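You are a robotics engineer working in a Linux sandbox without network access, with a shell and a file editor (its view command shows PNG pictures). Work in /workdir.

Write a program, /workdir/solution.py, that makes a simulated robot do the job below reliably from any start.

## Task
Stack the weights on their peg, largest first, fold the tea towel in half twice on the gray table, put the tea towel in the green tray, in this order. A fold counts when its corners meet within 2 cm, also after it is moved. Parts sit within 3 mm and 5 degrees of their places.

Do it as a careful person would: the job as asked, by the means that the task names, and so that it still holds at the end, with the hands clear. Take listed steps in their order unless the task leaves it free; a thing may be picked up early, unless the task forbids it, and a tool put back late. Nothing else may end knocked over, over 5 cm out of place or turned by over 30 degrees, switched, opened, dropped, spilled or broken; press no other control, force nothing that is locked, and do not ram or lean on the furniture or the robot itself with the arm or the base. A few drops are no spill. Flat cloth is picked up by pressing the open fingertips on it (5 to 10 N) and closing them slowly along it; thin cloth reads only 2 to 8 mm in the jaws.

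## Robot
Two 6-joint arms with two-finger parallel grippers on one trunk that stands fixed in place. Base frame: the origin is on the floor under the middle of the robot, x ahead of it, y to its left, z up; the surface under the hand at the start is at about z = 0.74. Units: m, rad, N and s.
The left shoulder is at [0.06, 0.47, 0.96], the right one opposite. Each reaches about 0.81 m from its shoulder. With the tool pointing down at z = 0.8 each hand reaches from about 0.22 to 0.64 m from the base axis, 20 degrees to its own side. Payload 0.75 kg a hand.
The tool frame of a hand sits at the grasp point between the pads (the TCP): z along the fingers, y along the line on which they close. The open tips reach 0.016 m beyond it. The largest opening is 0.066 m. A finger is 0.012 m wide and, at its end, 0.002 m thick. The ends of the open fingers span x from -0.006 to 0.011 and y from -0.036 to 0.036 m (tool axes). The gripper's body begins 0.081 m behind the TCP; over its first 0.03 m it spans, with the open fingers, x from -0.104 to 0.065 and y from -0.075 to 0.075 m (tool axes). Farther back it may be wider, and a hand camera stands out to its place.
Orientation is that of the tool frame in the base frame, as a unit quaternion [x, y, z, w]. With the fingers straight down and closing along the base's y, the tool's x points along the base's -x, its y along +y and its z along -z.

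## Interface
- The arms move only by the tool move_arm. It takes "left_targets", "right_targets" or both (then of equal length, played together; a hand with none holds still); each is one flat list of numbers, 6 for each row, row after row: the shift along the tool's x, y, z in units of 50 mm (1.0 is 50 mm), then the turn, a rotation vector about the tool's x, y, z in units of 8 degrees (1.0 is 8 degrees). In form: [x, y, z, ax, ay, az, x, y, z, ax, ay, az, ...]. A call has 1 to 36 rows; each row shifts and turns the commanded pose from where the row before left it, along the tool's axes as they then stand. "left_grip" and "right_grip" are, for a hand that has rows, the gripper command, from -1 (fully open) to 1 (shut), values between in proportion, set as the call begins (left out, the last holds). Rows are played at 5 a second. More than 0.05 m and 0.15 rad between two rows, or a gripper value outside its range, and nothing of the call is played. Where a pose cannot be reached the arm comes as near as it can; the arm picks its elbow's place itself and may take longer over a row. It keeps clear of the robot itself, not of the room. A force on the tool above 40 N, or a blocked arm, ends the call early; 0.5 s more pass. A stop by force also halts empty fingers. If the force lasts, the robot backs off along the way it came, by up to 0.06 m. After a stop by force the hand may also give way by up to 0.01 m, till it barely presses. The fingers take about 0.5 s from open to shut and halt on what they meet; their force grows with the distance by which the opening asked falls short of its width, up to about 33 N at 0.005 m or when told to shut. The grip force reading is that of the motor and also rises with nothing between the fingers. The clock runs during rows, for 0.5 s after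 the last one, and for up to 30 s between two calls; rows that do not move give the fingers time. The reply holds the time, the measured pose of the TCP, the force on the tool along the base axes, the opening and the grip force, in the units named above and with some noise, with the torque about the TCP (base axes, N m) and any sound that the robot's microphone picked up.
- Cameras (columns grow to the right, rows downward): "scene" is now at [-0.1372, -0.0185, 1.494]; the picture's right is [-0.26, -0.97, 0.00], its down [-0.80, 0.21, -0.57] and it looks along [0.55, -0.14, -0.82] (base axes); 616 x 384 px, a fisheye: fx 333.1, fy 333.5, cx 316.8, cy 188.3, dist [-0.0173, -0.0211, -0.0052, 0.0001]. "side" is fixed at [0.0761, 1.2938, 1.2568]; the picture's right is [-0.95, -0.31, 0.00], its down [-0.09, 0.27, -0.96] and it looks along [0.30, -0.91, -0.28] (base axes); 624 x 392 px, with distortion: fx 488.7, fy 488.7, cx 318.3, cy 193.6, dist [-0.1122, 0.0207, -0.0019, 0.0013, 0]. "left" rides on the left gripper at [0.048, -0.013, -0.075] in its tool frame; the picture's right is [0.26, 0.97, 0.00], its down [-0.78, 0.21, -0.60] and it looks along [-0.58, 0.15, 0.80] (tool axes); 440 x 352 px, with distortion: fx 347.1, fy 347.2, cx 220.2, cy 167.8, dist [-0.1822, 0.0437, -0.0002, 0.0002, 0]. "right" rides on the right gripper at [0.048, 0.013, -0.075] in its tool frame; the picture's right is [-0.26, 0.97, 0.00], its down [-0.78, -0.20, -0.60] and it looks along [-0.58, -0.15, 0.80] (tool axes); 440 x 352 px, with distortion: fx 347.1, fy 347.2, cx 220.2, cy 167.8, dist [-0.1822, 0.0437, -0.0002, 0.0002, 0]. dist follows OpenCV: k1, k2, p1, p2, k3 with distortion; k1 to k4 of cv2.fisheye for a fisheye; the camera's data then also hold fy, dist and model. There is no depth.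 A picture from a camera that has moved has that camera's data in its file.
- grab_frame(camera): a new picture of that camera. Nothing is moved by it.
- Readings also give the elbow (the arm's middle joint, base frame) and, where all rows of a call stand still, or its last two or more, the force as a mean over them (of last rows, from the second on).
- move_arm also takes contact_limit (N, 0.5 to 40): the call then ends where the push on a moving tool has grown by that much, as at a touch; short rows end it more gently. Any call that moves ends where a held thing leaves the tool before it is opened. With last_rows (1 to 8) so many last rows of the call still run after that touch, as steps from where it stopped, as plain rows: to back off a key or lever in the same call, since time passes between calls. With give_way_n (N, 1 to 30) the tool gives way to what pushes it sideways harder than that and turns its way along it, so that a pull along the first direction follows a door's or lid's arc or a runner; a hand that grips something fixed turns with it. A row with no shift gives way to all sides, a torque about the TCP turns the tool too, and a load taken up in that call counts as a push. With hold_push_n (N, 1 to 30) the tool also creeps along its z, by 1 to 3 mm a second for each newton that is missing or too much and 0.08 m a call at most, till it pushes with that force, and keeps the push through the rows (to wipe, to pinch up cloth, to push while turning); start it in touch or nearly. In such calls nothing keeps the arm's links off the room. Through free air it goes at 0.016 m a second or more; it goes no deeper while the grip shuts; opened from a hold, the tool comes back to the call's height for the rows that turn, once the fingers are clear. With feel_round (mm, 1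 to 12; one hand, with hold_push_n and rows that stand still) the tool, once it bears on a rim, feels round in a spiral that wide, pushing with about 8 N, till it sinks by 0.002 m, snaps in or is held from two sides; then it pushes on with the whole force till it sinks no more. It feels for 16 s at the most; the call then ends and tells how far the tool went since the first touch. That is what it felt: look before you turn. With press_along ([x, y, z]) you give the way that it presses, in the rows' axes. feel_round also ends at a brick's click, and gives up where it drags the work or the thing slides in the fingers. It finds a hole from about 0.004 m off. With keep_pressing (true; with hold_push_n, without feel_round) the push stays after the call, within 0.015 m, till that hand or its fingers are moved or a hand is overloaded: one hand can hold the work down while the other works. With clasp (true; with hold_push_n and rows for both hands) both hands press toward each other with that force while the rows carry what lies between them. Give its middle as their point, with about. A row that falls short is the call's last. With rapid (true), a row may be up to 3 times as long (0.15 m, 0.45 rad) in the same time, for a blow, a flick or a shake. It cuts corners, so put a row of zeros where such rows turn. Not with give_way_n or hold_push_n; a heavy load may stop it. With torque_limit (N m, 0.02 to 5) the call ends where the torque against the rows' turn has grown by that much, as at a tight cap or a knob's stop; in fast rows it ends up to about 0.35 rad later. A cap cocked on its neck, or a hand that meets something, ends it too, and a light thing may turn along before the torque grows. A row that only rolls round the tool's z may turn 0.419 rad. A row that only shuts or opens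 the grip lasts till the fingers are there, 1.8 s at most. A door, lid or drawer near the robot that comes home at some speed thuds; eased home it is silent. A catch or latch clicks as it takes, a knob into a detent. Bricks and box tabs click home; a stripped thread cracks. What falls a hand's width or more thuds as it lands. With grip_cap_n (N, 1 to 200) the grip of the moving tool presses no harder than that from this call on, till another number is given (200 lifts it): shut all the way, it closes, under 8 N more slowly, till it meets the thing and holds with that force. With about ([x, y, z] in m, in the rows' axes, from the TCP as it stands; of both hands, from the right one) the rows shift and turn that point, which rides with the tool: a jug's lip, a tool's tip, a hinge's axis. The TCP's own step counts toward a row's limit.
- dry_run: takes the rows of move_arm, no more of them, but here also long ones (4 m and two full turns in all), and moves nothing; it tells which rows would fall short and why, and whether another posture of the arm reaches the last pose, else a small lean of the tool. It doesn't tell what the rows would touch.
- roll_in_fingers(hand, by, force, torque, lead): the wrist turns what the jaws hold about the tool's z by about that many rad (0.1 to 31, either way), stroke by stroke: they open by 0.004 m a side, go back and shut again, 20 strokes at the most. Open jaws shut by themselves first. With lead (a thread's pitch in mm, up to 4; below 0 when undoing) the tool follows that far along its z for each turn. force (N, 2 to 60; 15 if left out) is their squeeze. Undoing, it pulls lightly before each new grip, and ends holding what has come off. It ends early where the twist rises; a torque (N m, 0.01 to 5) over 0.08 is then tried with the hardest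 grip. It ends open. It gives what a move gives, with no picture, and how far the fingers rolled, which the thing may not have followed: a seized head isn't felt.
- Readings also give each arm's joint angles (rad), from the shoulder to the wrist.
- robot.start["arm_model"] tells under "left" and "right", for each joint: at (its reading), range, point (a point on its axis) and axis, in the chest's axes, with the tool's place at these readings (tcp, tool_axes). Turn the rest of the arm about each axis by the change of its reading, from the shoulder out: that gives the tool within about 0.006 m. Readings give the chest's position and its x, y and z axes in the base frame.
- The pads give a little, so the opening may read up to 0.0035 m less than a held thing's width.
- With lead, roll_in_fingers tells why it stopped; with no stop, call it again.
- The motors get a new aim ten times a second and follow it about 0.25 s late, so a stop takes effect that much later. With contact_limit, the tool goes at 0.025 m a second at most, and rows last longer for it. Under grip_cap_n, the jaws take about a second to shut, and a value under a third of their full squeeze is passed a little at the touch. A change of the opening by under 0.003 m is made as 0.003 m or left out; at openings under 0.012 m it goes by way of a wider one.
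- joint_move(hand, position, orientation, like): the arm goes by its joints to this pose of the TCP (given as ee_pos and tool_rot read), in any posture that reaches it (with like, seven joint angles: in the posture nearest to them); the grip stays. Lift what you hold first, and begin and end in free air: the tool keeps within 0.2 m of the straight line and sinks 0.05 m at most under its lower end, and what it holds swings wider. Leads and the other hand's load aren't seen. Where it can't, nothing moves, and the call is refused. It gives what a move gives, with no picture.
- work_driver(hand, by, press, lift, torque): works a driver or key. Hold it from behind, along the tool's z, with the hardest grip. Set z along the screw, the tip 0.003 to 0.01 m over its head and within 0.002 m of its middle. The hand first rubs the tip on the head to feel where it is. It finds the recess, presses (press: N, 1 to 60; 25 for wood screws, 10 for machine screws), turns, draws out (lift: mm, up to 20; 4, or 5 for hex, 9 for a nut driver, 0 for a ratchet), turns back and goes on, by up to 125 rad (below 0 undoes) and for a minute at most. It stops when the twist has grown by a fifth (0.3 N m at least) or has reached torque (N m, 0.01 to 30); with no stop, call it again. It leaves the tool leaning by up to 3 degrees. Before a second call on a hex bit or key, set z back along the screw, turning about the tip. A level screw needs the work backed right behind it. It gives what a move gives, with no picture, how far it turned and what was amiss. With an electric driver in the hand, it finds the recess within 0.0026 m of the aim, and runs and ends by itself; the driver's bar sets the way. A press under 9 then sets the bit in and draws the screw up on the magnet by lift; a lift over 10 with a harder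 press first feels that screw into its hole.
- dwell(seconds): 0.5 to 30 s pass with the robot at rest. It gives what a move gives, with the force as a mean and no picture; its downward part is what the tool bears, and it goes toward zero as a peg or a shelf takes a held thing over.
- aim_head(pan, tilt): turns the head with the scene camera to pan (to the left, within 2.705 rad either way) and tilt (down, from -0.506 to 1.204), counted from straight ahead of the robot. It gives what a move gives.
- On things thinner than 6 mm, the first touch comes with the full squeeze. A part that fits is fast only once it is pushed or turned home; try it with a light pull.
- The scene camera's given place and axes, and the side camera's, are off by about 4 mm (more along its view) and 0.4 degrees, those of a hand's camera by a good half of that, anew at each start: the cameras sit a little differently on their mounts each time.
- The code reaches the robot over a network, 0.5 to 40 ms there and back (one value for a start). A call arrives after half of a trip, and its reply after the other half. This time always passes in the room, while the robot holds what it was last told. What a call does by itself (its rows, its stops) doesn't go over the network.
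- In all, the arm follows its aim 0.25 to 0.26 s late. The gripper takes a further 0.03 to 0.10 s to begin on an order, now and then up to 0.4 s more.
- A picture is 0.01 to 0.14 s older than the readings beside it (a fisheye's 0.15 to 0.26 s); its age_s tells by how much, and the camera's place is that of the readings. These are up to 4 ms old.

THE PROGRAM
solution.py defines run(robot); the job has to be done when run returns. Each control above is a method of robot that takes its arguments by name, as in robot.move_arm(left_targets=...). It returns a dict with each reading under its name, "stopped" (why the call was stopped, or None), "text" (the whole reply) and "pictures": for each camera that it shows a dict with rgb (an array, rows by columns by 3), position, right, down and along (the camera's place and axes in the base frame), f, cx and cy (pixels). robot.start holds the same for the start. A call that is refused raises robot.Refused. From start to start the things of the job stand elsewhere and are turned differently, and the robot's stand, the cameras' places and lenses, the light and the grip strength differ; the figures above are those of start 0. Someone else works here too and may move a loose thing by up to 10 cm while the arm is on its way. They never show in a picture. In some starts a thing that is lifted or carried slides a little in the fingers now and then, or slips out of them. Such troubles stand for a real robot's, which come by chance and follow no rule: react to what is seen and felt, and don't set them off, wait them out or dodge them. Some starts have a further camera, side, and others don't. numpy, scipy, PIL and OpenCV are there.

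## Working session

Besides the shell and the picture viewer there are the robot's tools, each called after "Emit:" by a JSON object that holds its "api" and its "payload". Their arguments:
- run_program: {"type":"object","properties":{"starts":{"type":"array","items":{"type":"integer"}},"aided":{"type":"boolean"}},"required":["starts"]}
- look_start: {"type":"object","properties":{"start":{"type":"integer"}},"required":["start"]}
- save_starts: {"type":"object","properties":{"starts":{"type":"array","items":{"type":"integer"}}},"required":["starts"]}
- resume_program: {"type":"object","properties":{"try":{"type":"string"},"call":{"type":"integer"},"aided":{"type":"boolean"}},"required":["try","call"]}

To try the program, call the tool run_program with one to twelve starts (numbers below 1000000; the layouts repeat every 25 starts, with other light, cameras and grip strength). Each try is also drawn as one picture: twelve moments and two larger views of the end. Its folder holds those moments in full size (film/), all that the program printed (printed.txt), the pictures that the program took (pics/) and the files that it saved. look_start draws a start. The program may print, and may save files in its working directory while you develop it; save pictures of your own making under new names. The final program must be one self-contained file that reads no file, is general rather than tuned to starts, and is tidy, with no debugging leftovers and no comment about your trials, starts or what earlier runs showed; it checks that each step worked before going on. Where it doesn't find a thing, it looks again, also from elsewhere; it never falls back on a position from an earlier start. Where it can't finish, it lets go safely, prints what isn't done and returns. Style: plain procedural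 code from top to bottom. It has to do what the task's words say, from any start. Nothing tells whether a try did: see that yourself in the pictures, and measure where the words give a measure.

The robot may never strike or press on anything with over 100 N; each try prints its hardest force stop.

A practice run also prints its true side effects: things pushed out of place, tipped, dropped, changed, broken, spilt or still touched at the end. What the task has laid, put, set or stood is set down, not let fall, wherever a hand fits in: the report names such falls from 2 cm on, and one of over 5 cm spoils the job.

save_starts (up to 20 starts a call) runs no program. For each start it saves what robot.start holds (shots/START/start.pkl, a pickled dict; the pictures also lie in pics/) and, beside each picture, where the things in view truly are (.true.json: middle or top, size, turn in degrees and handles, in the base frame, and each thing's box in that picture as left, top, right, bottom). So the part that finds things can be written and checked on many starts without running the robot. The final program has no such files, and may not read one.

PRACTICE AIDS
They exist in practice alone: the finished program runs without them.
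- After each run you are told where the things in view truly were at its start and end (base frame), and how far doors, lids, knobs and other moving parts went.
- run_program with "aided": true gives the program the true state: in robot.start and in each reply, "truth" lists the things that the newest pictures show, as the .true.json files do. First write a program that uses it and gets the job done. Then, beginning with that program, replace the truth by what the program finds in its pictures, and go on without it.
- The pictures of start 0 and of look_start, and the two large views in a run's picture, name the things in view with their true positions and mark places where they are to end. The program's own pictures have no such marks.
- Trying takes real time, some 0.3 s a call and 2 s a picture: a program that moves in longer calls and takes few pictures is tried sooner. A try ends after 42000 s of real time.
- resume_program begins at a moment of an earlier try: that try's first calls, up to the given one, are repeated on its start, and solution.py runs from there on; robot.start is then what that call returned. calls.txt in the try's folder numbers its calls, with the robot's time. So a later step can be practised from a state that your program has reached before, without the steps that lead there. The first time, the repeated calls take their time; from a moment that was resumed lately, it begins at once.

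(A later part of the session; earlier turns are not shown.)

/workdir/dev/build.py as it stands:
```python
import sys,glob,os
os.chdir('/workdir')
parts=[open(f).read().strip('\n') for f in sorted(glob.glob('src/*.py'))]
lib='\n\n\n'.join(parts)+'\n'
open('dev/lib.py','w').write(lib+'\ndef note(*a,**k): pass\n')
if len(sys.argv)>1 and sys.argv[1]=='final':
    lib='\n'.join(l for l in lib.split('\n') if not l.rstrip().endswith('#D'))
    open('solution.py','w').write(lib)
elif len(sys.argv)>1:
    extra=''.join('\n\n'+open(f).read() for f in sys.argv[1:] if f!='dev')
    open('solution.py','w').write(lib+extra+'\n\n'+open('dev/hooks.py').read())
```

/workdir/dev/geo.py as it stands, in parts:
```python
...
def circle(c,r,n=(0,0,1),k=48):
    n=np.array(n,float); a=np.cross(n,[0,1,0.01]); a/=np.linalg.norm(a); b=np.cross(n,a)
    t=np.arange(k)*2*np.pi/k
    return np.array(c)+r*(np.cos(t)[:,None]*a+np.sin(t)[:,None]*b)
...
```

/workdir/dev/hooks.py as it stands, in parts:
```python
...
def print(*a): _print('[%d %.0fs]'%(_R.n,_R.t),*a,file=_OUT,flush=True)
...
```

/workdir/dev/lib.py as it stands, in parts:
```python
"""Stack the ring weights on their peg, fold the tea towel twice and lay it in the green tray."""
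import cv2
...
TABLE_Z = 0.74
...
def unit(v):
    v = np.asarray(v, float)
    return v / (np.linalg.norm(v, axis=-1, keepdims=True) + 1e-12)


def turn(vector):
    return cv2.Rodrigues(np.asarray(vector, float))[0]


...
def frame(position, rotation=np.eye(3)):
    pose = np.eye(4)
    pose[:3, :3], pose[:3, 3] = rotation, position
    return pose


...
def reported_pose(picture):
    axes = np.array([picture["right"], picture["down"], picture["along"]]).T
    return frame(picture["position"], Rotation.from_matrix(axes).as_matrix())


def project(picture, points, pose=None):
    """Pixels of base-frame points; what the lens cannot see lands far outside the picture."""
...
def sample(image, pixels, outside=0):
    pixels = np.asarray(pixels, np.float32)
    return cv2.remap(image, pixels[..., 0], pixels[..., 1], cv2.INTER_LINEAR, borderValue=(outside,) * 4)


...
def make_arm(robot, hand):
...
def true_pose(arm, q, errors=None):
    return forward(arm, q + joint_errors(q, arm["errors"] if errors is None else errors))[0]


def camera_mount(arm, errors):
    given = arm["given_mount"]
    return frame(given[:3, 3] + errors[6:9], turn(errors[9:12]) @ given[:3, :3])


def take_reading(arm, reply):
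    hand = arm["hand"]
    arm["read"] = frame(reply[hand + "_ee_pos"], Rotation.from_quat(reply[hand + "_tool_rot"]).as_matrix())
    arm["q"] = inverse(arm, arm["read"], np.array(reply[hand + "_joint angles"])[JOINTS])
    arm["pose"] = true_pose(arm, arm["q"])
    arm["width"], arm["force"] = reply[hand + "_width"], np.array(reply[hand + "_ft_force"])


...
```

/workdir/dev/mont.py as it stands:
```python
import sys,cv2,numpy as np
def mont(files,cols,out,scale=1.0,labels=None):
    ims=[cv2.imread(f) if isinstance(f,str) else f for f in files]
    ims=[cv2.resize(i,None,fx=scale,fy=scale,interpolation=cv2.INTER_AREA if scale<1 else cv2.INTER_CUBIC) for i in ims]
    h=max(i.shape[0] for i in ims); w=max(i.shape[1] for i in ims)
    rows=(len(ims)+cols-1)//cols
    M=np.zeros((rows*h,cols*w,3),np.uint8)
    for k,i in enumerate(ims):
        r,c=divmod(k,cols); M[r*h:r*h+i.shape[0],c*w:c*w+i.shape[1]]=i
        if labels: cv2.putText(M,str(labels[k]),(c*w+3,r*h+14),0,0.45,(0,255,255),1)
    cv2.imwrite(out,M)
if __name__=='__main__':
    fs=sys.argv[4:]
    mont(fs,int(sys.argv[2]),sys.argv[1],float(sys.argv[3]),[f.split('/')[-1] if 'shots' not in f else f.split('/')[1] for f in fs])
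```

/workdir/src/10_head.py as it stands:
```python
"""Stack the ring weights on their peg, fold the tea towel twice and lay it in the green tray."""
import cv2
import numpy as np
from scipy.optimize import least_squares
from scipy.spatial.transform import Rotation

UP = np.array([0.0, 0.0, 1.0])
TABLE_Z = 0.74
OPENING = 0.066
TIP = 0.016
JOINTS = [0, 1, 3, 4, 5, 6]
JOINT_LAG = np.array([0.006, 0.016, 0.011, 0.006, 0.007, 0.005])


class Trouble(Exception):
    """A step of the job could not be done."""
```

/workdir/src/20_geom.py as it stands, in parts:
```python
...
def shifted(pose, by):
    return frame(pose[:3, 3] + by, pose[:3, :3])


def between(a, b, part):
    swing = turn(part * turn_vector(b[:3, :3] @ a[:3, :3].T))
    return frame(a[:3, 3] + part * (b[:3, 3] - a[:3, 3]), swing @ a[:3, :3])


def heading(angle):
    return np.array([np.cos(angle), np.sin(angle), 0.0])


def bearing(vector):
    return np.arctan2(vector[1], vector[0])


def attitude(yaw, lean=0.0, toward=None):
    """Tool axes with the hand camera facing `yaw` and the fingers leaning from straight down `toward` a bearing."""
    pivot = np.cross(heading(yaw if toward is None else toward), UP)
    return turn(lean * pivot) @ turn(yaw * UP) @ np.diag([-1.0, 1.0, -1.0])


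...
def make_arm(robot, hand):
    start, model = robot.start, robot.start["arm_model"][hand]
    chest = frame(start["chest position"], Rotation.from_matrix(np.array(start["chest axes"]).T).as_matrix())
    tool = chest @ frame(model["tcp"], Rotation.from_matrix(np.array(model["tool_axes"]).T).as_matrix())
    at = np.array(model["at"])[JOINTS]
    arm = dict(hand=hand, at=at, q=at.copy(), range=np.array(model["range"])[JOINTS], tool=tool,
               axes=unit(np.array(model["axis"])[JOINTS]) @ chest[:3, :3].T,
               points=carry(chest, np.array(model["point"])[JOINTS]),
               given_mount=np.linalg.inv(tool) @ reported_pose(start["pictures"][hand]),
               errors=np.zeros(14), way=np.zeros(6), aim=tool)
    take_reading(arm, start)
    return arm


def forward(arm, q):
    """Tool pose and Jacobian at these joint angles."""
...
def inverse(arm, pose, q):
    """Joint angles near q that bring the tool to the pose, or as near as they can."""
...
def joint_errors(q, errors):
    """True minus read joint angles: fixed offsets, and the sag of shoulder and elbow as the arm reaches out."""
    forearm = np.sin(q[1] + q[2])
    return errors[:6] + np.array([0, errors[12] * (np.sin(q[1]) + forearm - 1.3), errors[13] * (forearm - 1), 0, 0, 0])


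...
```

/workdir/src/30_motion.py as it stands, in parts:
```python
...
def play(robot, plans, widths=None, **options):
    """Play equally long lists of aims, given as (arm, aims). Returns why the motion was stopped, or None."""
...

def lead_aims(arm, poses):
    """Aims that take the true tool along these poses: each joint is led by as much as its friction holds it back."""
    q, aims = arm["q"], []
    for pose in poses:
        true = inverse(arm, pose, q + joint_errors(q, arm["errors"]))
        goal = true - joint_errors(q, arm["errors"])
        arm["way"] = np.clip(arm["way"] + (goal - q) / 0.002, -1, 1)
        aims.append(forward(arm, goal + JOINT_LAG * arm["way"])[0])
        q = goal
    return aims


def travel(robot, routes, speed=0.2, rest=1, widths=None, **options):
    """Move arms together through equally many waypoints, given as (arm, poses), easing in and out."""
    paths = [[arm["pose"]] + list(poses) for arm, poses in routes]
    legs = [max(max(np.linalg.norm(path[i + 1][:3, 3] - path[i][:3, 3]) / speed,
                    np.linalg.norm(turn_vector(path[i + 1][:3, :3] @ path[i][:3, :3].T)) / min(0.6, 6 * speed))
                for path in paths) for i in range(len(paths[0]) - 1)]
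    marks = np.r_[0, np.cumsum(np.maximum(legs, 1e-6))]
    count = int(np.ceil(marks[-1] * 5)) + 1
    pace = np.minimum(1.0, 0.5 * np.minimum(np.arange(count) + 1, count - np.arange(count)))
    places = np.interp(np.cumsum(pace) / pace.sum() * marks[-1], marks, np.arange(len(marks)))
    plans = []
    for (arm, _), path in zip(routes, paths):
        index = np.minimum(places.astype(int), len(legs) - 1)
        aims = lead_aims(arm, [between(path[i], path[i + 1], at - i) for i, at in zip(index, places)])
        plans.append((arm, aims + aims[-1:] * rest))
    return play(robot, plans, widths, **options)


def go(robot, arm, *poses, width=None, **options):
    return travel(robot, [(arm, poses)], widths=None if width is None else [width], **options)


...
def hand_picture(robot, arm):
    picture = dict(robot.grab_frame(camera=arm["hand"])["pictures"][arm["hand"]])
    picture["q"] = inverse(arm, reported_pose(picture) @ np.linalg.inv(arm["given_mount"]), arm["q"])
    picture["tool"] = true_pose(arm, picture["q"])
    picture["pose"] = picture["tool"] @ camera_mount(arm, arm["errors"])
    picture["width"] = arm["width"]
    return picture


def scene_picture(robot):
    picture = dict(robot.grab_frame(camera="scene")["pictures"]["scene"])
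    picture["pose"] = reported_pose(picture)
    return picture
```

```bash
cd /workdir; cat $(ls -d runs/*_start0 | tail -1)/out.txt | cut -d']' -f2- | tr -s ' '
```

```text
 0 1.5 -2.5 0.9 4.6 4.8 -0.1 | 0.5 13.2 6.1 13.7 3.4 -9.2 | [0.9 1.9]
 0 1.5 -2.1 2.1 4.6 5.5 -0.1 | 0.1 12.7 5.4 13.7 3.2 -9.5 | [0.7 1.6]
 0 1.4 -1.6 3.0 4.6 6.0 -0.2 | 0.3 12.5 5.1 13.7 3.1 -7.4 | [0.4 1.4]
 4 1.4 -0.9 2.8 4.6 5.1 -0.2 | 0.5 12.7 5.2 19.5 2.9 -10.7 | [0.4 1.4]
 8 4.5 0.1 2.3 9.1 4.3 0.7 | 4.5 12.9 5.6 20.8 4.6 -7.5 | [0.9 1.8]
 12 7.4 9.2 15.2 16.7 18.2 3.2 | 7.8 12.2 6.2 23.6 13.8 2.1 | [0.5 1.7]
 16 14.6 13.2 19.3 15.6 20.6 10.6 | 13.1 12.5 7.9 23.7 15.1 7.4 | [0.5 1.5]
 20 18.0 21.9 28.0 22.2 26.7 21.7 | 16.6 11.7 12.6 29.3 20.3 7.4 | [1.2 2.1]
 24 22.6 24.8 34.3 23.0 31.9 26.4 | 21.3 11.9 15.1 34.9 22.0 8.7 | [-0.1 0.7]
 28 25.8 29.3 36.7 27.6 36.6 29.5 | 24.1 11.6 15.0 37.2 21.1 18.1 | [0.9 1.9]
 32 29.7 30.5 39.1 32.8 40.1 31.2 | 29.5 17.2 27.5 42.2 34.6 24.8 | [-0. 0.9]
 36 34.2 34.6 43.2 35.6 41.2 35.7 | 31.3 17.1 26.4 45.7 34.4 18.4 | [0.7 1.5]
 40 37.1 36.6 41.1 37.8 42.6 38.4 | 36.7 22.3 30.8 48.4 36.7 30.1 | [0.8 1.7]
 44 40.9 38.6 44.0 44.3 43.2 40.0 | 42.6 24.6 34.5 49.8 39.5 35.3 | [0. 0.5]
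 48 44.4 47.0 51.0 50.5 52.1 43.5 | 44.6 29.9 38.4 55.2 44.8 38.1 | [1.3 2.4]
 52 49.7 47.7 52.9 50.8 53.1 48.8 | 47.6 35.3 42.8 59.2 48.7 38.7 | [-0.6 0.2]
 56 52.2 55.8 63.8 56.4 64.3 53.6 | 52.8 36.2 46.0 62.8 51.5 41.9 | [1.2 2.1]
 60 58.4 54.9 62.0 56.8 63.1 59.7 | 56.0 40.5 48.7 67.1 54.6 50.6 | [0.6 1.2]
 60 58.6 55.1 62.4 56.9 63.3 59.9 | 56.5 40.6 49.2 67.1 55.0 51.1 | [0.5 1. ]
 60 58.8 55.4 62.7 56.8 63.2 58.1 | 56.6 41.0 49.8 67.1 55.2 51.2 | [0.6 1.1]
 56 58.9 54.3 60.7 56.2 60.5 60.1 | 56.6 40.8 49.9 67.1 55.5 51.2 | [0.5 1.4]
 52 54.5 55.7 63.1 55.8 61.7 53.8 | 55.5 41.2 50.4 62.2 53.4 47.0 | [1. 2.]
 48 50.4 54.9 61.8 56.0 57.0 51.5 | 48.3 40.9 49.6 59.2 49.9 39.5 | [-0.5 -0.3]
 44 48.2 56.1 63.0 46.3 54.4 49.5 | 44.7 40.6 45.4 58.8 41.8 35.9 | [-0.9 -1.3]
 40 42.9 54.1 58.9 45.3 50.6 44.1 | 40.6 41.9 45.6 58.7 40.9 31.8 | [-0.2 -0.7]
 36 37.4 55.7 61.1 45.0 51.5 38.6 | 35.6 40.9 38.0 53.1 35.0 22.0 | [0.2 0.3]
 32 36.1 56.6 48.1 38.1 42.3 37.1 | 31.9 40.3 36.0 51.8 31.9 23.0 | [-0.7 -1.3]
 28 29.2 55.4 46.1 37.0 39.8 30.2 | 30.1 40.8 35.1 44.0 32.0 22.0 | [ 0.3 -0.5]
 24 24.4 54.7 42.3 36.0 35.2 25.3 | 24.1 37.9 27.4 44.7 24.9 7.3 | [-0.2 -0.6]
 20 24.9 55.2 43.6 23.5 36.1 28.4 | 21.7 34.5 25.4 30.7 23.4 11.6 | [ 0.1 -0.7]
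 16 20.0 54.3 32.1 22.5 23.7 23.3 | 17.6 31.4 22.6 31.5 21.1 9.0 | [-0.6 -2. ]
 12 14.0 56.1 35.1 22.2 25.1 17.3 | 14.7 24.0 15.9 25.0 13.3 8.0 | [-0.4 -1.7]
 8 12.5 54.4 33.1 13.8 25.4 14.3 | 8.6 20.5 14.3 25.9 12.5 3.4 | [-0.5 -1.7]
 4 7.5 45.4 21.5 12.3 12.9 11.3 | 0.8 16.1 8.0 24.3 4.7 -13.5 | [-0.7 -1.8]
 0 0.5 45.8 22.6 13.9 13.0 6.1 | -0.8 14.1 8.6 19.5 4.8 -16.0 | [-0.4 -1.6]
 -4 -0.3 35.0 10.6 2.4 3.0 -3.9 | -3.8 10.0 -0.2 7.7 -3.9 -11.7 | [-0.6 -2. ]
 -8 -6.4 34.4 8.6 2.1 1.5 -10.0 | -7.5 6.8 -2.2 6.5 -4.4 -16.6 | [-0.1 -1.3]
 -12 -8.8 27.6 1.7 -4.7 -6.8 -9.9 | -13.3 0.8 -7.8 6.3 -8.4 -22.3 | [-0.3 -1.9]
 -16 -14.5 27.4 1.8 -4.9 -6.6 -15.6 | -15.8 -6.1 -16.1 1.2 -21.2 -27.5 | [ 0.2 -0.7]
 -20 -16.1 26.4 1.2 -13.8 -7.7 -16.5 | -20.7 -5.7 -15.0 -3.4 -18.7 -25.5 | [ 0.1 -0.6]
 -20 -16.3 26.1 1.6 -13.8 -6.9 -16.6 | -20.8 -6.1 -15.5 -3.4 -18.8 -25.6 | [ 1. -0.]
 -20 -16.4 25.3 1.2 -13.8 -6.6 -16.8 | -20.9 -6.7 -15.9 -3.4 -18.6 -25.7 | [ 0.3 -0.5]
 60 42.0 36.5 39.3 39.3 44.6 37.3 | 54.7 39.6 48.1 67.1 55.0 51.3 | [1.2 2.2]
 60 58.2 59.3 65.8 57.5 64.4 57.5 | 55.0 39.9 48.9 70.5 56.0 51.5 | [0.8 1.8]
 60 58.5 59.7 66.4 57.5 64.5 57.8 | 54.2 39.9 49.2 72.6 55.3 49.5 | [1. 2.1]
 20 23.0 59.4 35.5 27.1 28.9 24.0 | 20.9 34.2 26.5 37.6 26.3 8.6 | [-0.5 -1.7]
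 20 22.3 59.3 35.0 27.0 28.5 21.3 | 21.1 31.6 22.4 32.9 22.4 11.6 | [-0.6 -2. ]
 -20 -17.0 27.0 8.0 -11.3 -0.1 -13.6 | -17.3 -2.2 -10.0 -3.2 -12.7 -24.3 | [-0.5 -1.9]
 -20 -17.6 26.9 8.5 -11.3 0.5 -16.2 | -18.9 -2.6 -10.1 -3.2 -12.4 -25.9 | [-0.5 -1.5]
 20 17.3 25.7 19.3 21.4 18.7 14.7 | 13.2 2.2 7.3 25.9 12.1 8.1 | [0.5 1.2]
 20 18.1 26.5 21.4 21.5 20.1 15.6 | 13.3 2.4 7.9 28.1 11.5 6.8 | [0.1 0.7]
 real 60 s, cpu 1 s
```

```bash
cd /workdir
cat > src/40_calib.py <<'E'
# ---------------------------------------------------------------- calibration of arms and cameras

def finger_mask(picture):
    """The robot's own black parts in a picture, with a margin."""
    rgb = cv2.GaussianBlur(picture["rgb"], (0, 0), 1.0).astype(np.float32)
    level = np.percentile(rgb.max(2), 90)
    dark = (rgb.max(2) < 0.33 * level) & (np.ptp(rgb, axis=2) < 0.3 * rgb.max(2) + 4)
    dark = cv2.morphologyEx(dark.astype(np.uint8), cv2.MORPH_OPEN, np.ones((3, 3)))
    _, labels, stats, _ = cv2.connectedComponentsWithStats(dark)
    return cv2.dilate(dark * (stats[labels, 4] > 2500), np.ones((7, 7))) > 0


def greenness(rgb):
    rgb = rgb.astype(np.float32)
    return (rgb[..., 1] - 0.6 * rgb[..., 0] - 0.4 * rgb[..., 2]) / (rgb[..., 1] + 20)


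def table_grid(low, high, cell):
    x, y = np.meshgrid(np.arange(low[0], high[0], cell), np.arange(low[1], high[1], cell), indexing="ij")
    return np.stack([x, y, np.full_like(x, TABLE_Z + 0.002)], -1)


def stripe_equations(pictures, grid, blur):
    """Normal equations for the shifts and turns of all cameras that make their views of the stripes agree."""
    cell = grid[1, 0, 0] - grid[0, 0, 0]
    stride = max(1, int(1.5 * blur / cell))
    points = grid[::stride, ::stride].reshape(-1, 3)
    layers = []
    for picture in pictures:
        green, seen = cv2.split(cv2.GaussianBlur(sample(picture["stripes"], project(picture, grid)), (0, 0), blur / cell))
        green /= np.maximum(seen, 0.1)
        layers.append([part[::stride, ::stride].ravel() for part in (green, seen > 0.93, *np.gradient(green, cell))])
    green, seen, along_x, along_y = np.transpose(layers, (1, 0, 2))
    used = (seen.sum(0) >= 2) & ((green * seen).max(0) > 0.04)
    green, seen, points = green[:, used], seen[:, used], points[used]
    miss = (green - (green * seen).sum(0) / seen.sum(0)) * seen
    blocks = []
    for k, picture in enumerate(pictures):
        ray = points - picture["pose"][:3, 3]
        gx, gy = along_x[k, used], along_y[k, used]
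        slope = np.c_[gx, gy, -(gx * ray[:, 0] + gy * ray[:, 1]) / ray[:, 2]]
        blocks.append(-np.c_[slope, np.cross(ray, slope)] * seen[k][:, None])
    shared = np.hstack(blocks) / np.sqrt(seen.sum(0))[:, None]
    matrix = -shared.T @ shared
    for k, block in enumerate(blocks):
        matrix[6 * k:6 * k + 6, 6 * k:6 * k + 6] += block.T @ block
    noise = 8 * (miss ** 2).sum() / seen.sum()
    misfit = np.sqrt((miss ** 2).sum(1) / ((green ** 2 * seen).sum(1) + 1))
    return matrix / noise, -np.concatenate([block.T @ m for block, m in zip(blocks, miss)]) / noise, misfit


def expected_pose(picture, arms, errors):
    if "q" not in picture:
        return reported_pose(picture)
    k = [arm["hand"] for arm in arms].index(picture["hand"])
    own = errors[14 * k:14 * k + 14]
    return true_pose(arms[k], picture["q"], own) @ camera_mount(arms[k], own)


def gap(a, b):
    return np.r_[a[:3, 3] - b[:3, 3], cv2.Rodrigues(a[:3, :3] @ b[:3, :3].T)[0].ravel()]


def fit_errors(arms, pictures, low, high):
    """Find the arms' joint offsets and camera mounts from pictures of the flat towel. Returns the worst misfit."""
    spread = np.tile(np.r_[0.03, 0.01, 0.015, 0.06, 0.03, 0.06, [0.002] * 3, [0.004] * 3, 0.005, 0.005], len(arms))
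    errors, n = np.concatenate([arm["errors"] for arm in arms]), 6 * len(pictures)
    for picture in pictures:
        free = ~finger_mask(picture)
        green = greenness(picture["rgb"])
        green = np.clip((green - np.median(green[free]) - 0.03) / 0.27, 0, 1)
        picture["stripes"] = np.dstack([green * free, free]).astype(np.float32)
        picture["pose"] = expected_pose(picture, arms, errors)
    for blur in (0.016, 0.016, 0.012, 0.012, 0.008, 0.008, 0.005, 0.003, 0.003, 0.002, 0.002):
        matrix, vector = np.zeros((n + len(errors),) * 2), np.zeros(n + len(errors))
        matrix[:n, :n], vector[:n], misfit = stripe_equations(pictures, table_grid(low, high, min(0.003, 0.75 * blur)), blur)
        matrix[n:, n:], vector[n:] = np.diag(spread ** -2), -errors / spread ** 2
        for k, picture in enumerate(pictures):
            expected = expected_pose(picture, arms, errors)
            rows = np.zeros((6, len(vector)))
            rows[:, 6 * k:6 * k + 6] = np.eye(6)
            rows[:, n:] = np.transpose([gap(expected, expected_pose(picture, arms, errors + step)) / 1e-4
                                        for step in 1e-4 * np.eye(len(errors))])
            slack = np.repeat([0.0005, 0.003] if "q" in picture else [0.004, 0.007], 3)
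            matrix += rows.T @ (rows / slack[:, None] ** 2)
            vector += rows.T @ (gap(expected, picture["pose"]) / slack ** 2)
        step = np.linalg.solve(matrix, vector)
        errors = errors + step[n:]
        for picture, move in zip(pictures, step[:n].reshape(-1, 6)):
            picture["pose"] = frame(picture["pose"][:3, 3] + move[:3], turn(move[3:]) @ picture["pose"][:3, :3])
    for k, arm in enumerate(arms):
        arm["errors"] = errors[14 * k:14 * k + 14]
        arm["pose"] = true_pose(arm, arm["q"])
    return misfit
E
sed -i 's/    picture\["width"\] = arm\["width"\]/    picture["hand"], picture["width"] = arm["hand"], arm["width"]/' src/30_motion.py
cat > dev/rep.py <<'E'
import sys,pickle,types,glob
sys.path.insert(0,'/workdir/dev')
from lib import *
import lib
from mont import mont
np.set_printoptions(suppress=True,linewidth=200,precision=4)
def load(d):
    L=pickle.load(open(f'/workdir/runs/{d}/log.pkl','rb')); return L
def pics(L,arms=None):
    rob=types.SimpleNamespace(start=L[0][2])
    arms=arms or [make_arm(rob,h) for h in('left','right')]
    out=[];T={t['name']:t for t in L[0][2].get('truth',[])};c=0
    for n,kw,r in L[1:]:
        if n=='note': continue
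        c+=1
        T={**T,**{t['name']:t for t in r.get('truth',[])}}
        if 'left_ee_pos' in r: last=r
        if n=='grab_frame':
            rob.grab_frame=lambda camera:r
            if kw['camera'] in('scene','side'):
                p=dict(r['pictures'][kw['camera']]); p['pose']=reported_pose(p); p['hand']=kw['camera']
            else:
                a=arms[kw['camera']=='right']; take_reading(a,last); p=hand_picture(rob,a)
            p['T']=T; p['call']=c; out.append(p)
    return arms,out
def bgr(p): return cv2.cvtColor(p['rgb'] if isinstance(p,dict) else p,cv2.COLOR_RGB2BGR)
def dots(im,px,col=(0,255,0),s=1,r=12):
    for a in np.reshape(px,(-1,2)):
        if np.abs(a).max()<2000: cv2.circle(im,tuple((((a+.5)*s-.5)*16).astype(int)),r,col,-1,cv2.LINE_AA,4)
E
python3 dev/build.py; cat > /tmp/a.py <<'E'
import sys,time; sys.path.insert(0,'dev')
from rep import *
ims=[];tips=[]
for s in (0,2,7):
    L=load(f'005_start{s}'); arms,P=pics(L)
    C=np.array(P[0]['T']['tea towel']['corners']); lo,hi=C.min(0)-.02,C.max(0)+.02
    t=time.time(); mis=fit_errors(arms,P,lo,hi); print(time.time()-t,mis.round(2))
    E=np.concatenate([a['errors'] for a in arms])
    for a in arms:
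        e=a['errors']; print(np.degrees(e[:6]).round(2),(e[6:9]*1e3).round(1),np.degrees(e[9:]).round(2))
        G=np.array([gap(p['pose'],expected_pose(p,arms,E)) for p in P if p['hand']==a['hand']])
        print('   rms',(G[:,:3].std(0)*1e3).round(2),np.degrees(G[:,3:].std(0)).round(2))
        p=[p for p in P if p['hand']==a['hand']][1]; im=cv2.resize(bgr(p),None,fx=2,fy=2)
        dots(im,project(p,[[x,y,.016] for x in(-.006,.006) for y in(-.033,.033,-.035,.035)],camera_mount(a,e)),s=2,r=20); tips.append(im[80:360,130:750])
    print(gap(P[0]['pose'],reported_pose(P[0])))
    g=table_grid(lo-.02,hi+.02,.001)
    S=sum(sample(np.dstack([p['rgb']*p['stripes'][...,1:],p['stripes'][...,1:]]).astype(np.float32),project(p,g,expected_pose(p,arms,E))) for p in P[1:])
    im=bgr((S[...,:3]/(S[...,3:]+1e-3)).astype(np.uint8)); dots(im,((C-lo+.02)*1000)[:,1::-1],(0,0,255),r=24); ims.append(im)
mont(ims,3,'view/m4.png'); mont(tips,3,'view/m5.png')
E
python3 /tmp/a.py
```

```text
4.333160877227783 [0.55 0.13 0.17 0.15 0.18 0.09 0.14 0.61 0.24 0.1  0.15 0.12 0.21 0.4  0.21 0.11 0.18 0.12 0.21 0.12 0.22 0.21 0.24 0.11 0.21]
[ 1.66  0.69 -0.98 -3.43 -0.8  -2.45] [0.1 1.1 1.2] [-0.26 -0.1  -0.   -0.28  0.08]
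   rms [0.29 0.38 0.55] [0.09 0.16 0.1 ]
[ 0.2  -0.12  0.23 -1.58 -0.76 -1.87] [-0.5  0.9  3.3] [-0.17 -0.22 -0.02  0.6  -0.37]
   rms [0.6  0.42 0.64] [0.19 0.16 0.08]
[ 0.003  -0.0009  0.0033 -0.007  -0.002  -0.0101]
3.7148373126983643 [0.6  0.13 0.11 0.14 0.13 0.08 0.09 0.49 0.47 0.14 0.12 0.18 0.18 0.33 0.39 0.18 0.18 0.19 0.23 0.19 0.19 0.19 0.15 0.19 0.18]
[ 0.52  0.35 -0.48 -1.18 -0.19  0.2 ] [-0.4 -2.2 -1. ] [-0.17  0.01  0.02 -0.12 -0.2 ]
   rms [0.59 0.4  0.39] [0.14 0.25 0.06]
[-1.4   0.3  -0.95  2.15  2.44 -3.64] [ 1.4 -1.8 -0.2] [ 0.11  0.15  0.01  0.02 -0.28]
   rms [1.05 0.83 0.7 ] [0.32 0.31 0.13]
[ 0.0013 -0.0024  0.0102 -0.0033  0.0266 -0.004 ]
4.308314323425293 [0.39 0.18 0.14 0.26 0.12 0.14 0.09 0.27 0.32 0.13 0.1  0.22 0.17 0.22 1.77 0.26 0.16 0.25 0.16 0.28 0.17 0.33 0.11 0.23 0.19]
[-0.04  1.78 -2.76  1.55  1.18  2.61] [-3.6 -0.1  4. ] [-0.06 -0.12 -0.   -0.42 -0.46]
   rms [1.24 0.99 0.45] [0.19 0.3  0.12]
[-3.08 -1.71  1.23  4.92 -1.03 -4.75] [ 1.9 -0.3 -0.8] [ 0.12  0.53 -0.01 -0.24  0.15]
   rms [1.06 1.1  0.62] [0.51 0.68 0.19]
[-0.0004 -0.0037  0.0021 -0.0135 -0.0119  0.0063]
```

View /workdir/view/m4.png

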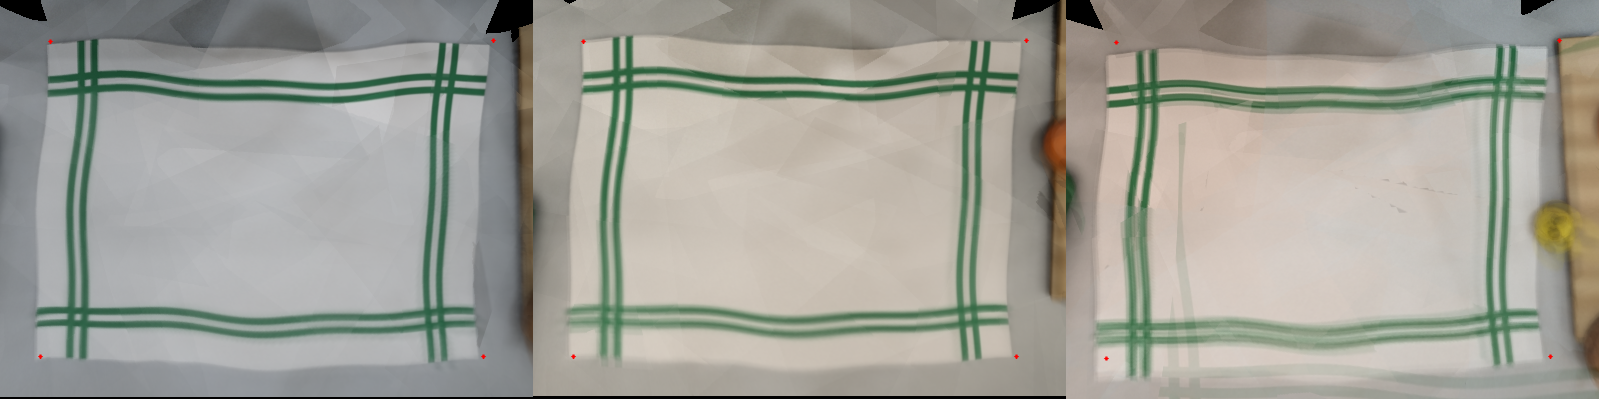

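View /workdir/view/m5.png

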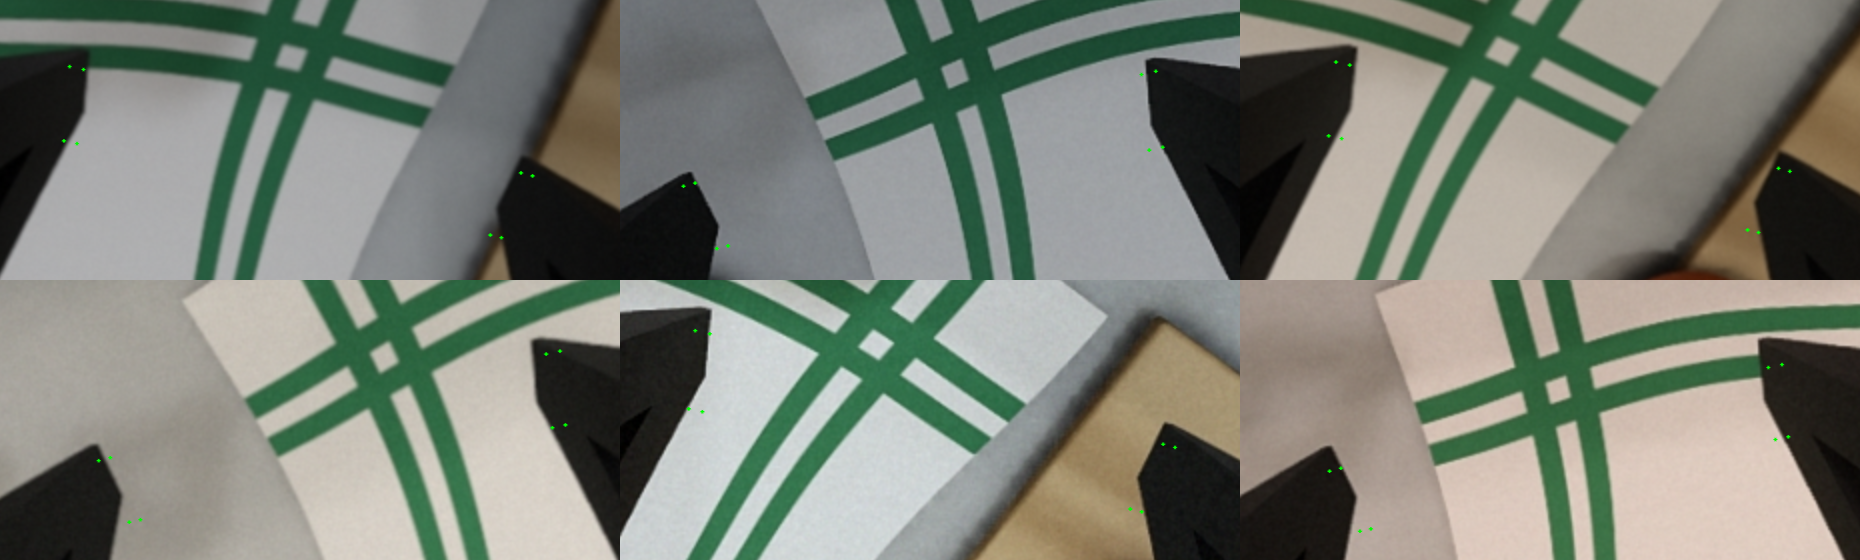

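```bash
cd /workdir; cat > /tmp/a.py <<'E'
import sys,time; sys.path.insert(0,'dev')
from rep import *
res={}
for h in('left','right'):
    X=[];M=[]
    for s in range(40):
        d=pickle.load(open(f'shots/{s}/start.pkl','rb')); a=make_arm(types.SimpleNamespace(start=d),h); p=d['pictures'][h]
        g=p['rgb'].astype(np.float32).mean(2); row=[]
        for sg in(-1,1):
            c,e=project(p,[[.007,sg*.033,.017],[.008,sg*.0323,.018]],a['given_mount']); way=unit(e-c)
            G=c+np.stack(np.meshgrid(*[np.arange(-20,20,.25)]*2),-1)
            w=sample(cv2.GaussianBlur(g,(0,0),.7),G)
            lo=np.percentile(w,8); hi=np.percentile(w[(G-c)@way>10],30)
            m=w<(lo+hi)/2; n,l,st,_=cv2.connectedComponentsWithStats(m.astype(np.uint8)); m=l==1+st[1:,4].argmax()
            pts=G[m]; sc=pts@way; row.append(pts[sc>sc.max()-.5].mean(0) if hi>lo*2.2 else [np.nan]*2)
        X.append(np.ravel(row)); M.append(a['given_mount'])
    X=np.array(X); ok=~np.isnan(X).any(1)&(np.abs(X-np.nanmedian(X,0)).max(1)<15); X=X[ok]
    print(h,len(X),X.mean(0),X.std(0),(X[:,:2]-X[:,2:]).std(0)); print(np.mean(M,0)[:3,3],np.std(M,0)[:3,3])
    T=[]
    for x in X:
        so=least_squares(lambda t:project(p,np.array([[0,-.033,0],[0,.033,0]])+t,np.mean(M,0)).ravel()-x,[.007,0,.017]); T.append(np.r_[so.x*1000,so.fun])
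    print(np.mean(T,0),np.median(T,0),np.std(T,0))
E
python3 /tmp/a.py
```

```text
left 34 [110.434   61.3836 332.5548 118.3318] [4.985  7.3077 4.838  4.9851] [5.2958 5.7785]
[ 0.0477 -0.0126 -0.0757] [0.0003 0.0002 0.0002]
[ 9.5515 -0.5988 14.8436 -0.2518  1.1733  0.3492 -1.2655] [ 9.4821 -0.5872 14.2558 -0.0491  0.2284  0.0677 -0.247 ] [1.9055 1.2503 2.1437 0.5488 2.5584 0.762  2.761 ]
right 30 [104.9264 119.2386 328.8638  64.806 ] [4.913  4.8119 4.4043 4.3437] [6.1518 3.0781]
[ 0.0477  0.0126 -0.075 ] [0.0005 0.0006 0.0002]
[ 9.3626 -0.0573 14.68    0.061   0.2093 -0.0415 -0.1918] [ 9.4295  0.0129 15.2121 -0.0758 -0.2788  0.0558  0.2581] [1.7908 0.9869 2.2453 0.4957 1.7607 0.3511 1.6199]
```

```bash
cd /workdir
python3 - <<'E'
s=open('src/10_head.py').read()
s=s.replace("JOINT_LAG = np.array([0.006, 0.016, 0.011, 0.006, 0.007, 0.005])","REACH = 0.585")
open('src/10_head.py','w').write(s)
s=open('src/20_geom.py').read()
s=s.replace("errors=np.zeros(14), way=np.zeros(6), aim=tool)","errors=np.zeros(14), way=np.zeros(6), trim=np.zeros(6), aim=tool)\n    arm[\"range\"][2, 0] = 0.3\n    arm[\"shoulder\"], arm[\"wrist\"] = arm[\"points\"][1], np.linalg.norm(tool[:3, 3] - arm[\"points\"][4])")
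s+='''

def overreach(arm, pose):
    """How far the wrist would be beyond its comfortable range; negative within it."""
    out = pose[:3, 3] - arm["wrist"] * pose[:3, 2] - arm["shoulder"]
    return np.linalg.norm(out) + 0.3 * max(0.0, -out[2] - 0.02) - REACH


def drawn_in(arm, pose, margin=0.01):
    """The pose, shifted toward the shoulder as far as reaching it needs."""
    for _ in range(3):
        inward = -heading(bearing(pose[:3, 3] - arm["wrist"] * pose[:3, 2] - arm["shoulder"]))
        pose = shifted(pose, max(0.0, overreach(arm, pose) + margin) * inward)
    return pose
'''
open('src/20_geom.py','w').write(s)
s=open('src/30_motion.py').read()
a=s.index("def lead_aims"); b=s.index("def travel")
s=s[:a]+'''def joint_lag(q, way):
    """How far friction and gravity keep each joint from its aim, for joints that last turned this way."""
    out = np.sin(q[1] + 0.2) + np.sin(q[1] + q[2]) - 1.1
    return np.array([0.0025, 0.015 + 0.006 * out, 0.008, 0.003, 0.003, 0.003]) * way - [0, 0.003 + 0.02 * out, 0, 0, 0, 0]


def lead_aims(arm, poses):
    """Aims that take the true tool along these poses: each joint is led by as much as it lags."""
    q, aims = arm["q"], []
    for pose in poses:
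        goal = inverse(arm, pose, q + joint_errors(q, arm["errors"])) - joint_errors(q, arm["errors"])
        arm["way"] = np.clip(arm["way"] + (goal - q) / 0.002, -1, 1)
        aims.append(forward(arm, np.clip(goal + joint_lag(goal, arm["way"]) + arm["trim"], *arm["range"].T))[0])
        q = goal
    return aims


def learn_trim(arm):
    """After a move through free air, note the part of the lag that joint_lag does not explain."""
    lag = inverse(arm, arm["aim"], arm["q"]) - arm["q"]
    arm["trim"] += 0.7 * (np.clip(lag - joint_lag(arm["q"], arm["way"]), -0.06, 0.06) - arm["trim"])


'''+s[b:]
s=s.replace("speed=0.2, rest=1, widths=None, **options):","speed=0.2, rest=1, widths=None, free=True, **options):")
s=s.replace('''    return play(robot, plans, widths, **options)
''','''    stopped = play(robot, plans, widths, **options)
    if free and not stopped:
        for arm, _ in routes:
            learn_trim(arm)
    return stopped


def settle(robot, goals, within=0.001, tries=4):
    """Nudge hands, given as (arm, pose), till their readings show them at the pose."""
    steer = [0, 1, 4]
    for _ in range(tries):
        plans = []
        for arm, pose in goals:
            miss = pose[:3, 3] - arm["pose"][:3, 3]
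            if np.linalg.norm(miss * [1, 1, 0.7]) < within:
                continue
            levers = forward(arm, arm["q"])[1][:3, steer]
            step = np.zeros(6)
            step[steer] = np.clip(np.linalg.solve(levers, miss), -0.04, 0.04)
            step[steer] *= np.abs(step[steer]) * np.linalg.norm(levers, axis=0) > 0.5 * within
            way = np.where(step == 0, arm["way"], np.clip(arm["way"] + 1.5 * np.sign(step), -1, 1))
            step += joint_lag(arm["q"], way) - joint_lag(arm["q"], arm["way"])
            arm["way"] = way
            plans.append((arm, [forward(arm, inverse(arm, arm["aim"], arm["q"]) + step)[0]] * 2))
        if not plans:
            return None
        stopped = play(robot, plans)
        if stopped:
            return stopped
    return None
''')
open('src/30_motion.py','w').write(s)
E
cat > src/35_scene.py <<'E'
# ---------------------------------------------------------------- the table as the head camera sees it

def greenness(rgb):
    rgb = rgb.astype(np.float32)
    return (rgb[..., 1] - np.maximum(rgb[..., 0], 0.5 * (rgb[..., 0] + rgb[..., 2]))) / (rgb[..., 1] + 20)


def table_grid(low, high, cell, z=TABLE_Z + 0.002):
    x, y = np.meshgrid(np.arange(low[0], high[0], cell), np.arange(low[1], high[1], cell), indexing="ij")
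    return np.stack([x, y, np.full_like(x, z)], -1)


def disc(size):
    return cv2.getStructuringElement(cv2.MORPH_ELLIPSE, (size, size))


def opened(mask, size):
    return cv2.morphologyEx(mask.astype(np.uint8), cv2.MORPH_OPEN, disc(size)) > 0


def closed(mask, size):
    return cv2.morphologyEx(mask.astype(np.uint8), cv2.MORPH_CLOSE, disc(size)) > 0


def grown(mask, size):
    return cv2.dilate(mask.astype(np.uint8), disc(size)) > 0


def largest(mask):
    count, labels, stats, _ = cv2.connectedComponentsWithStats(mask.astype(np.uint8))
    return labels == (1 + np.argmax(stats[1:, 4]) if count > 1 else -1)


def rectangle(points):
    """Middle, unit axes and half lengths of the tightest rectangle; the long side comes first."""
    corners = cv2.boxPoints(cv2.minAreaRect((points[:, :2] * 1000).astype(np.float32))) / 1000
    corners = np.c_[corners, np.full(4, points[0, 2])]
    sides = sorted([corners[1] - corners[0], corners[2] - corners[1]], key=np.linalg.norm, reverse=True)
    return dict(middle=corners.mean(0), axes=unit(sides), half=np.linalg.norm(sides, axis=1) / 2)


def balanced(rgb):
    """The picture without its colour cast, scaled so that the table and the towel are about 1."""
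    rgb = rgb.astype(np.float32)
    flat = cv2.blur(rgb, (5, 5))[::4, ::4].reshape(-1, 3)
    tint = np.ptp(flat, axis=1) / (flat.max(1) + 1)
    pale = flat[tint < max(0.22, np.percentile(tint, 5))]
    return rgb / np.maximum(np.median(pale[pale.min(1) >= 0.75 * np.percentile(pale.min(1), 97)], axis=0), 1)


def overview(picture, z=TABLE_Z + 0.002):
    grid = table_grid((0.12, -0.85), (1.0, 0.7), 0.002, z)
    return grid, sample(balanced(picture["rgb"]), project(picture, grid))


def find_tray(picture):
    """The tray's footprint is green both at the height of its foot and at that of its rim."""
    grid, foot = overview(picture, TABLE_Z)
    rim = overview(picture, TABLE_Z + TRAY_HEIGHT)[1]
    mask = largest(opened(closed(greenness(foot) > 0.15, 3) & closed(greenness(rim) > 0.15, 3), 17))
    return rectangle(grid[mask]) if mask.sum() * 0.002 ** 2 > 0.03 else None


def find_stripes(picture):
    """Points on the towel's green stripes."""
    grid, view = overview(picture)
    green = greenness(view)
    solid = grown(opened(closed(green > 0.15, 3), 17), 13)
    pale = cv2.blur((view.min(2) > 0.6).astype(np.float32), (21, 21)) > 0.35
    stripes = (cv2.GaussianBlur(green, (0, 0), 1.5) > 0.07) & pale & ~solid
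    return grid[stripes & largest(grown(stripes, 21))]


def find_flat_towel(picture):
    stripes = find_stripes(picture)
    towel = rectangle(stripes) if len(stripes) > 500 else None
    return towel if towel and towel["half"][1] > 0.1 else None
E
sed -i 's|/ (rgb\[..., 1\] + 20)|/ (rgb[..., 1] + 0.1)|; /^def greenness/{n;d}' src/35_scene.py
sed -i 's/^REACH = 0.585/REACH = 0.585\nTRAY_HEIGHT = 0.03/' src/10_head.py
python3 - <<'E'
s=open('/workdir/src/40_calib.py').read()
a=s.index("def greenness"); b=s.index("def stripe_equations")
s=s[:a]+s[b:]
s=s.replace('green = greenness(picture["rgb"])','green = greenness(balanced(picture["rgb"]))')
s+='''

def calibration_tour(robot, arms, towel):
    """Picture the towel's corners with both hands, from many sides."""
    views = [(-0.12, 0.17, 0.27, 0.0, -0.25, 0.0), (-0.11, 0.18, 0.15, -1.0, -0.35, 0.0), (-0.14, 0.21, 0.15, 0.0, 0.0, 0.35),
             (-0.12, 0.18, 0.15, 1.0, -0.1, 0.0), (-0.11, 0.17, 0.15, 2.2, -0.45, 0.0), (0.08, 0.19, 0.15, 2.4, -0.45, 0.0),
             (0.06, 0.17, 0.15, 1.4, -0.1, 0.0), (0.0, 0.17, 0.15, 0.5, 0.25, 0.0), (0.06, 0.2, 0.15, -0.9, -0.15, 0.0),
             (0.04, 0.18, 0.15, 0.0, 0.0, -0.35), (-0.03, 0.17, 0.27, 0.3, 0.0, 0.0)]
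    pictures = []
    for ahead, aside, height, yaw, lean, roll in views:
        routes = []
        for arm, side in zip(arms, (1, -1)):
            place = towel["middle"] + [ahead, side * aside, height]
            facing = bearing(place - arm["shoulder"]) + side * yaw
            routes.append((arm, [drawn_in(arm, frame(place, turn(heading(facing) * roll * side) @ attitude(facing, lean)))]))
        travel(robot, routes, rest=2)
        pictures += [hand_picture(robot, arm) for arm in arms]
    return pictures
'''
open('/workdir/src/40_calib.py','w').write(s)
s=open('/workdir/src/30_motion.py').read()
s=s.replace("[between(path[i], path[i + 1], at - i) for i, at in zip(index, places)])","[drawn_in(arm, between(path[i], path[i + 1], at - i), -0.008) for i, at in zip(index, places)])")
s+='''

def park(robot, arms):
    """Lift the hands and take them out of the head camera's view of the table."""
    routes = []
    for arm in arms:
        lifted = shifted(arm["pose"], max(0.0, TABLE_Z + 0.17 - arm["pose"][2, 3]) * UP)
        routes.append((arm, [lifted, frame([0.27, 1.4 * arm["shoulder"][1], TABLE_Z + 0.27], attitude(0.0))]))
    travel(robot, routes, widths=[OPENING] * len(arms))
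'''
open('/workdir/src/30_motion.py','w').write(s)
E
cat > exp/cal2.py <<'E'
def run(robot):
    arms=[make_arm(robot,h) for h in('left','right')]
    park(robot,arms)
    robot.aim_head(pan=0.0,tilt=0.88); robot.dwell(seconds=0.5)
    towel=find_flat_towel(scene_picture(robot)); print(towel)
    calibration_tour(robot,arms,towel)
    park(robot,arms[1:]); a=arms[0]
    for k,t in robot.truth.copy().items():
        if 'pattern' in k or 'stand' in k:
            c=np.array(t['centre']); y=bearing(c-a['shoulder'])
            for back,h,dy in((.07,.145,.5),(.03,.135,-.3)):
                g=drawn_in(a,frame(np.r_[c[:2],TABLE_Z+h]-heading(y+dy)*back*(1.6 if 'stand' in k else 1),attitude(y+dy)))
                go(robot,a,g,rest=2); e0=(a['pose']-g)[:3,3]*1000; n=robot.n
                if dy<0: settle(robot,[(a,g)])
                print(e0.round(1),robot.n-n,((a['pose']-g)[:3,3]*1000).round(1),(a['trim']*1000).round(0))
                hand_picture(robot,a)
E
python3 dev/build.py exp/cal2.py; cat > /tmp/a.py <<'E'
import sys,time; sys.path.insert(0,'dev')
from rep import *
for s in (0,2,7):
    L=load(f'005_start{s}'); arms,P=pics(L); print(find_flat_towel(P[0]),find_tray(P[0]),P[0]['T']['linen tray'])
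E
python3 /tmp/a.py | tr -s ' \n' ' '
```

```text
{'middle': array([ 0.4699, -0.006 , 0.742 ]), 'axes': array([[ 0.0114, 0.9999, 0. ], [ 0.9999, -0.0114, 0. ]]), 'half': array([0.2207, 0.1581])} {'middle': array([ 0.4812, -0.4224, 0.74 ]), 'axes': array([[ 0.1878, 0.9822, 0. ], [ 0.9822, -0.1878, 0. ]]), 'half': array([0.1325, 0.1103])} {'name': 'linen tray', 'top': [0.487, -0.432, 0.744], 'size': [0.264, 0.224], 'yaw': -101.0} {'middle': array([ 0.582, -0.012, 0.742]), 'axes': array([[ 0.0055, 1. , 0. ], [ 1. , -0.0055, 0. ]]), 'half': array([0.2253, 0.1631])} {'middle': array([ 0.6807, -0.4308, 0.74 ]), 'axes': array([[ 0.1644, 0.9864, 0. ], [ 0.9864, -0.1644, 0. ]]), 'half': array([0.1361, 0.1152])} {'name': 'linen tray', 'top': [0.644, -0.425, 0.744], 'size': [0.264, 0.224], 'yaw': -99.0} {'middle': array([0.462, 0.1 , 0.742]), 'axes': array([[ 0., -1., 0.], [ 1., 0., 0.]]), 'half': array([0.22 , 0.158])} {'middle': array([ 0.493 , -0.3051, 0.74 ]), 'axes': array([[ 0.3285, 0.9445, 0. ], [ 0.9445, -0.3285, 0. ]]), 'half': array([0.134 , 0.1112])} {'name': 'linen tray', 'top': [0.494, -0.308, 0.744], 'size': [0.264, 0.224], 'yaw': -109.0} 
```

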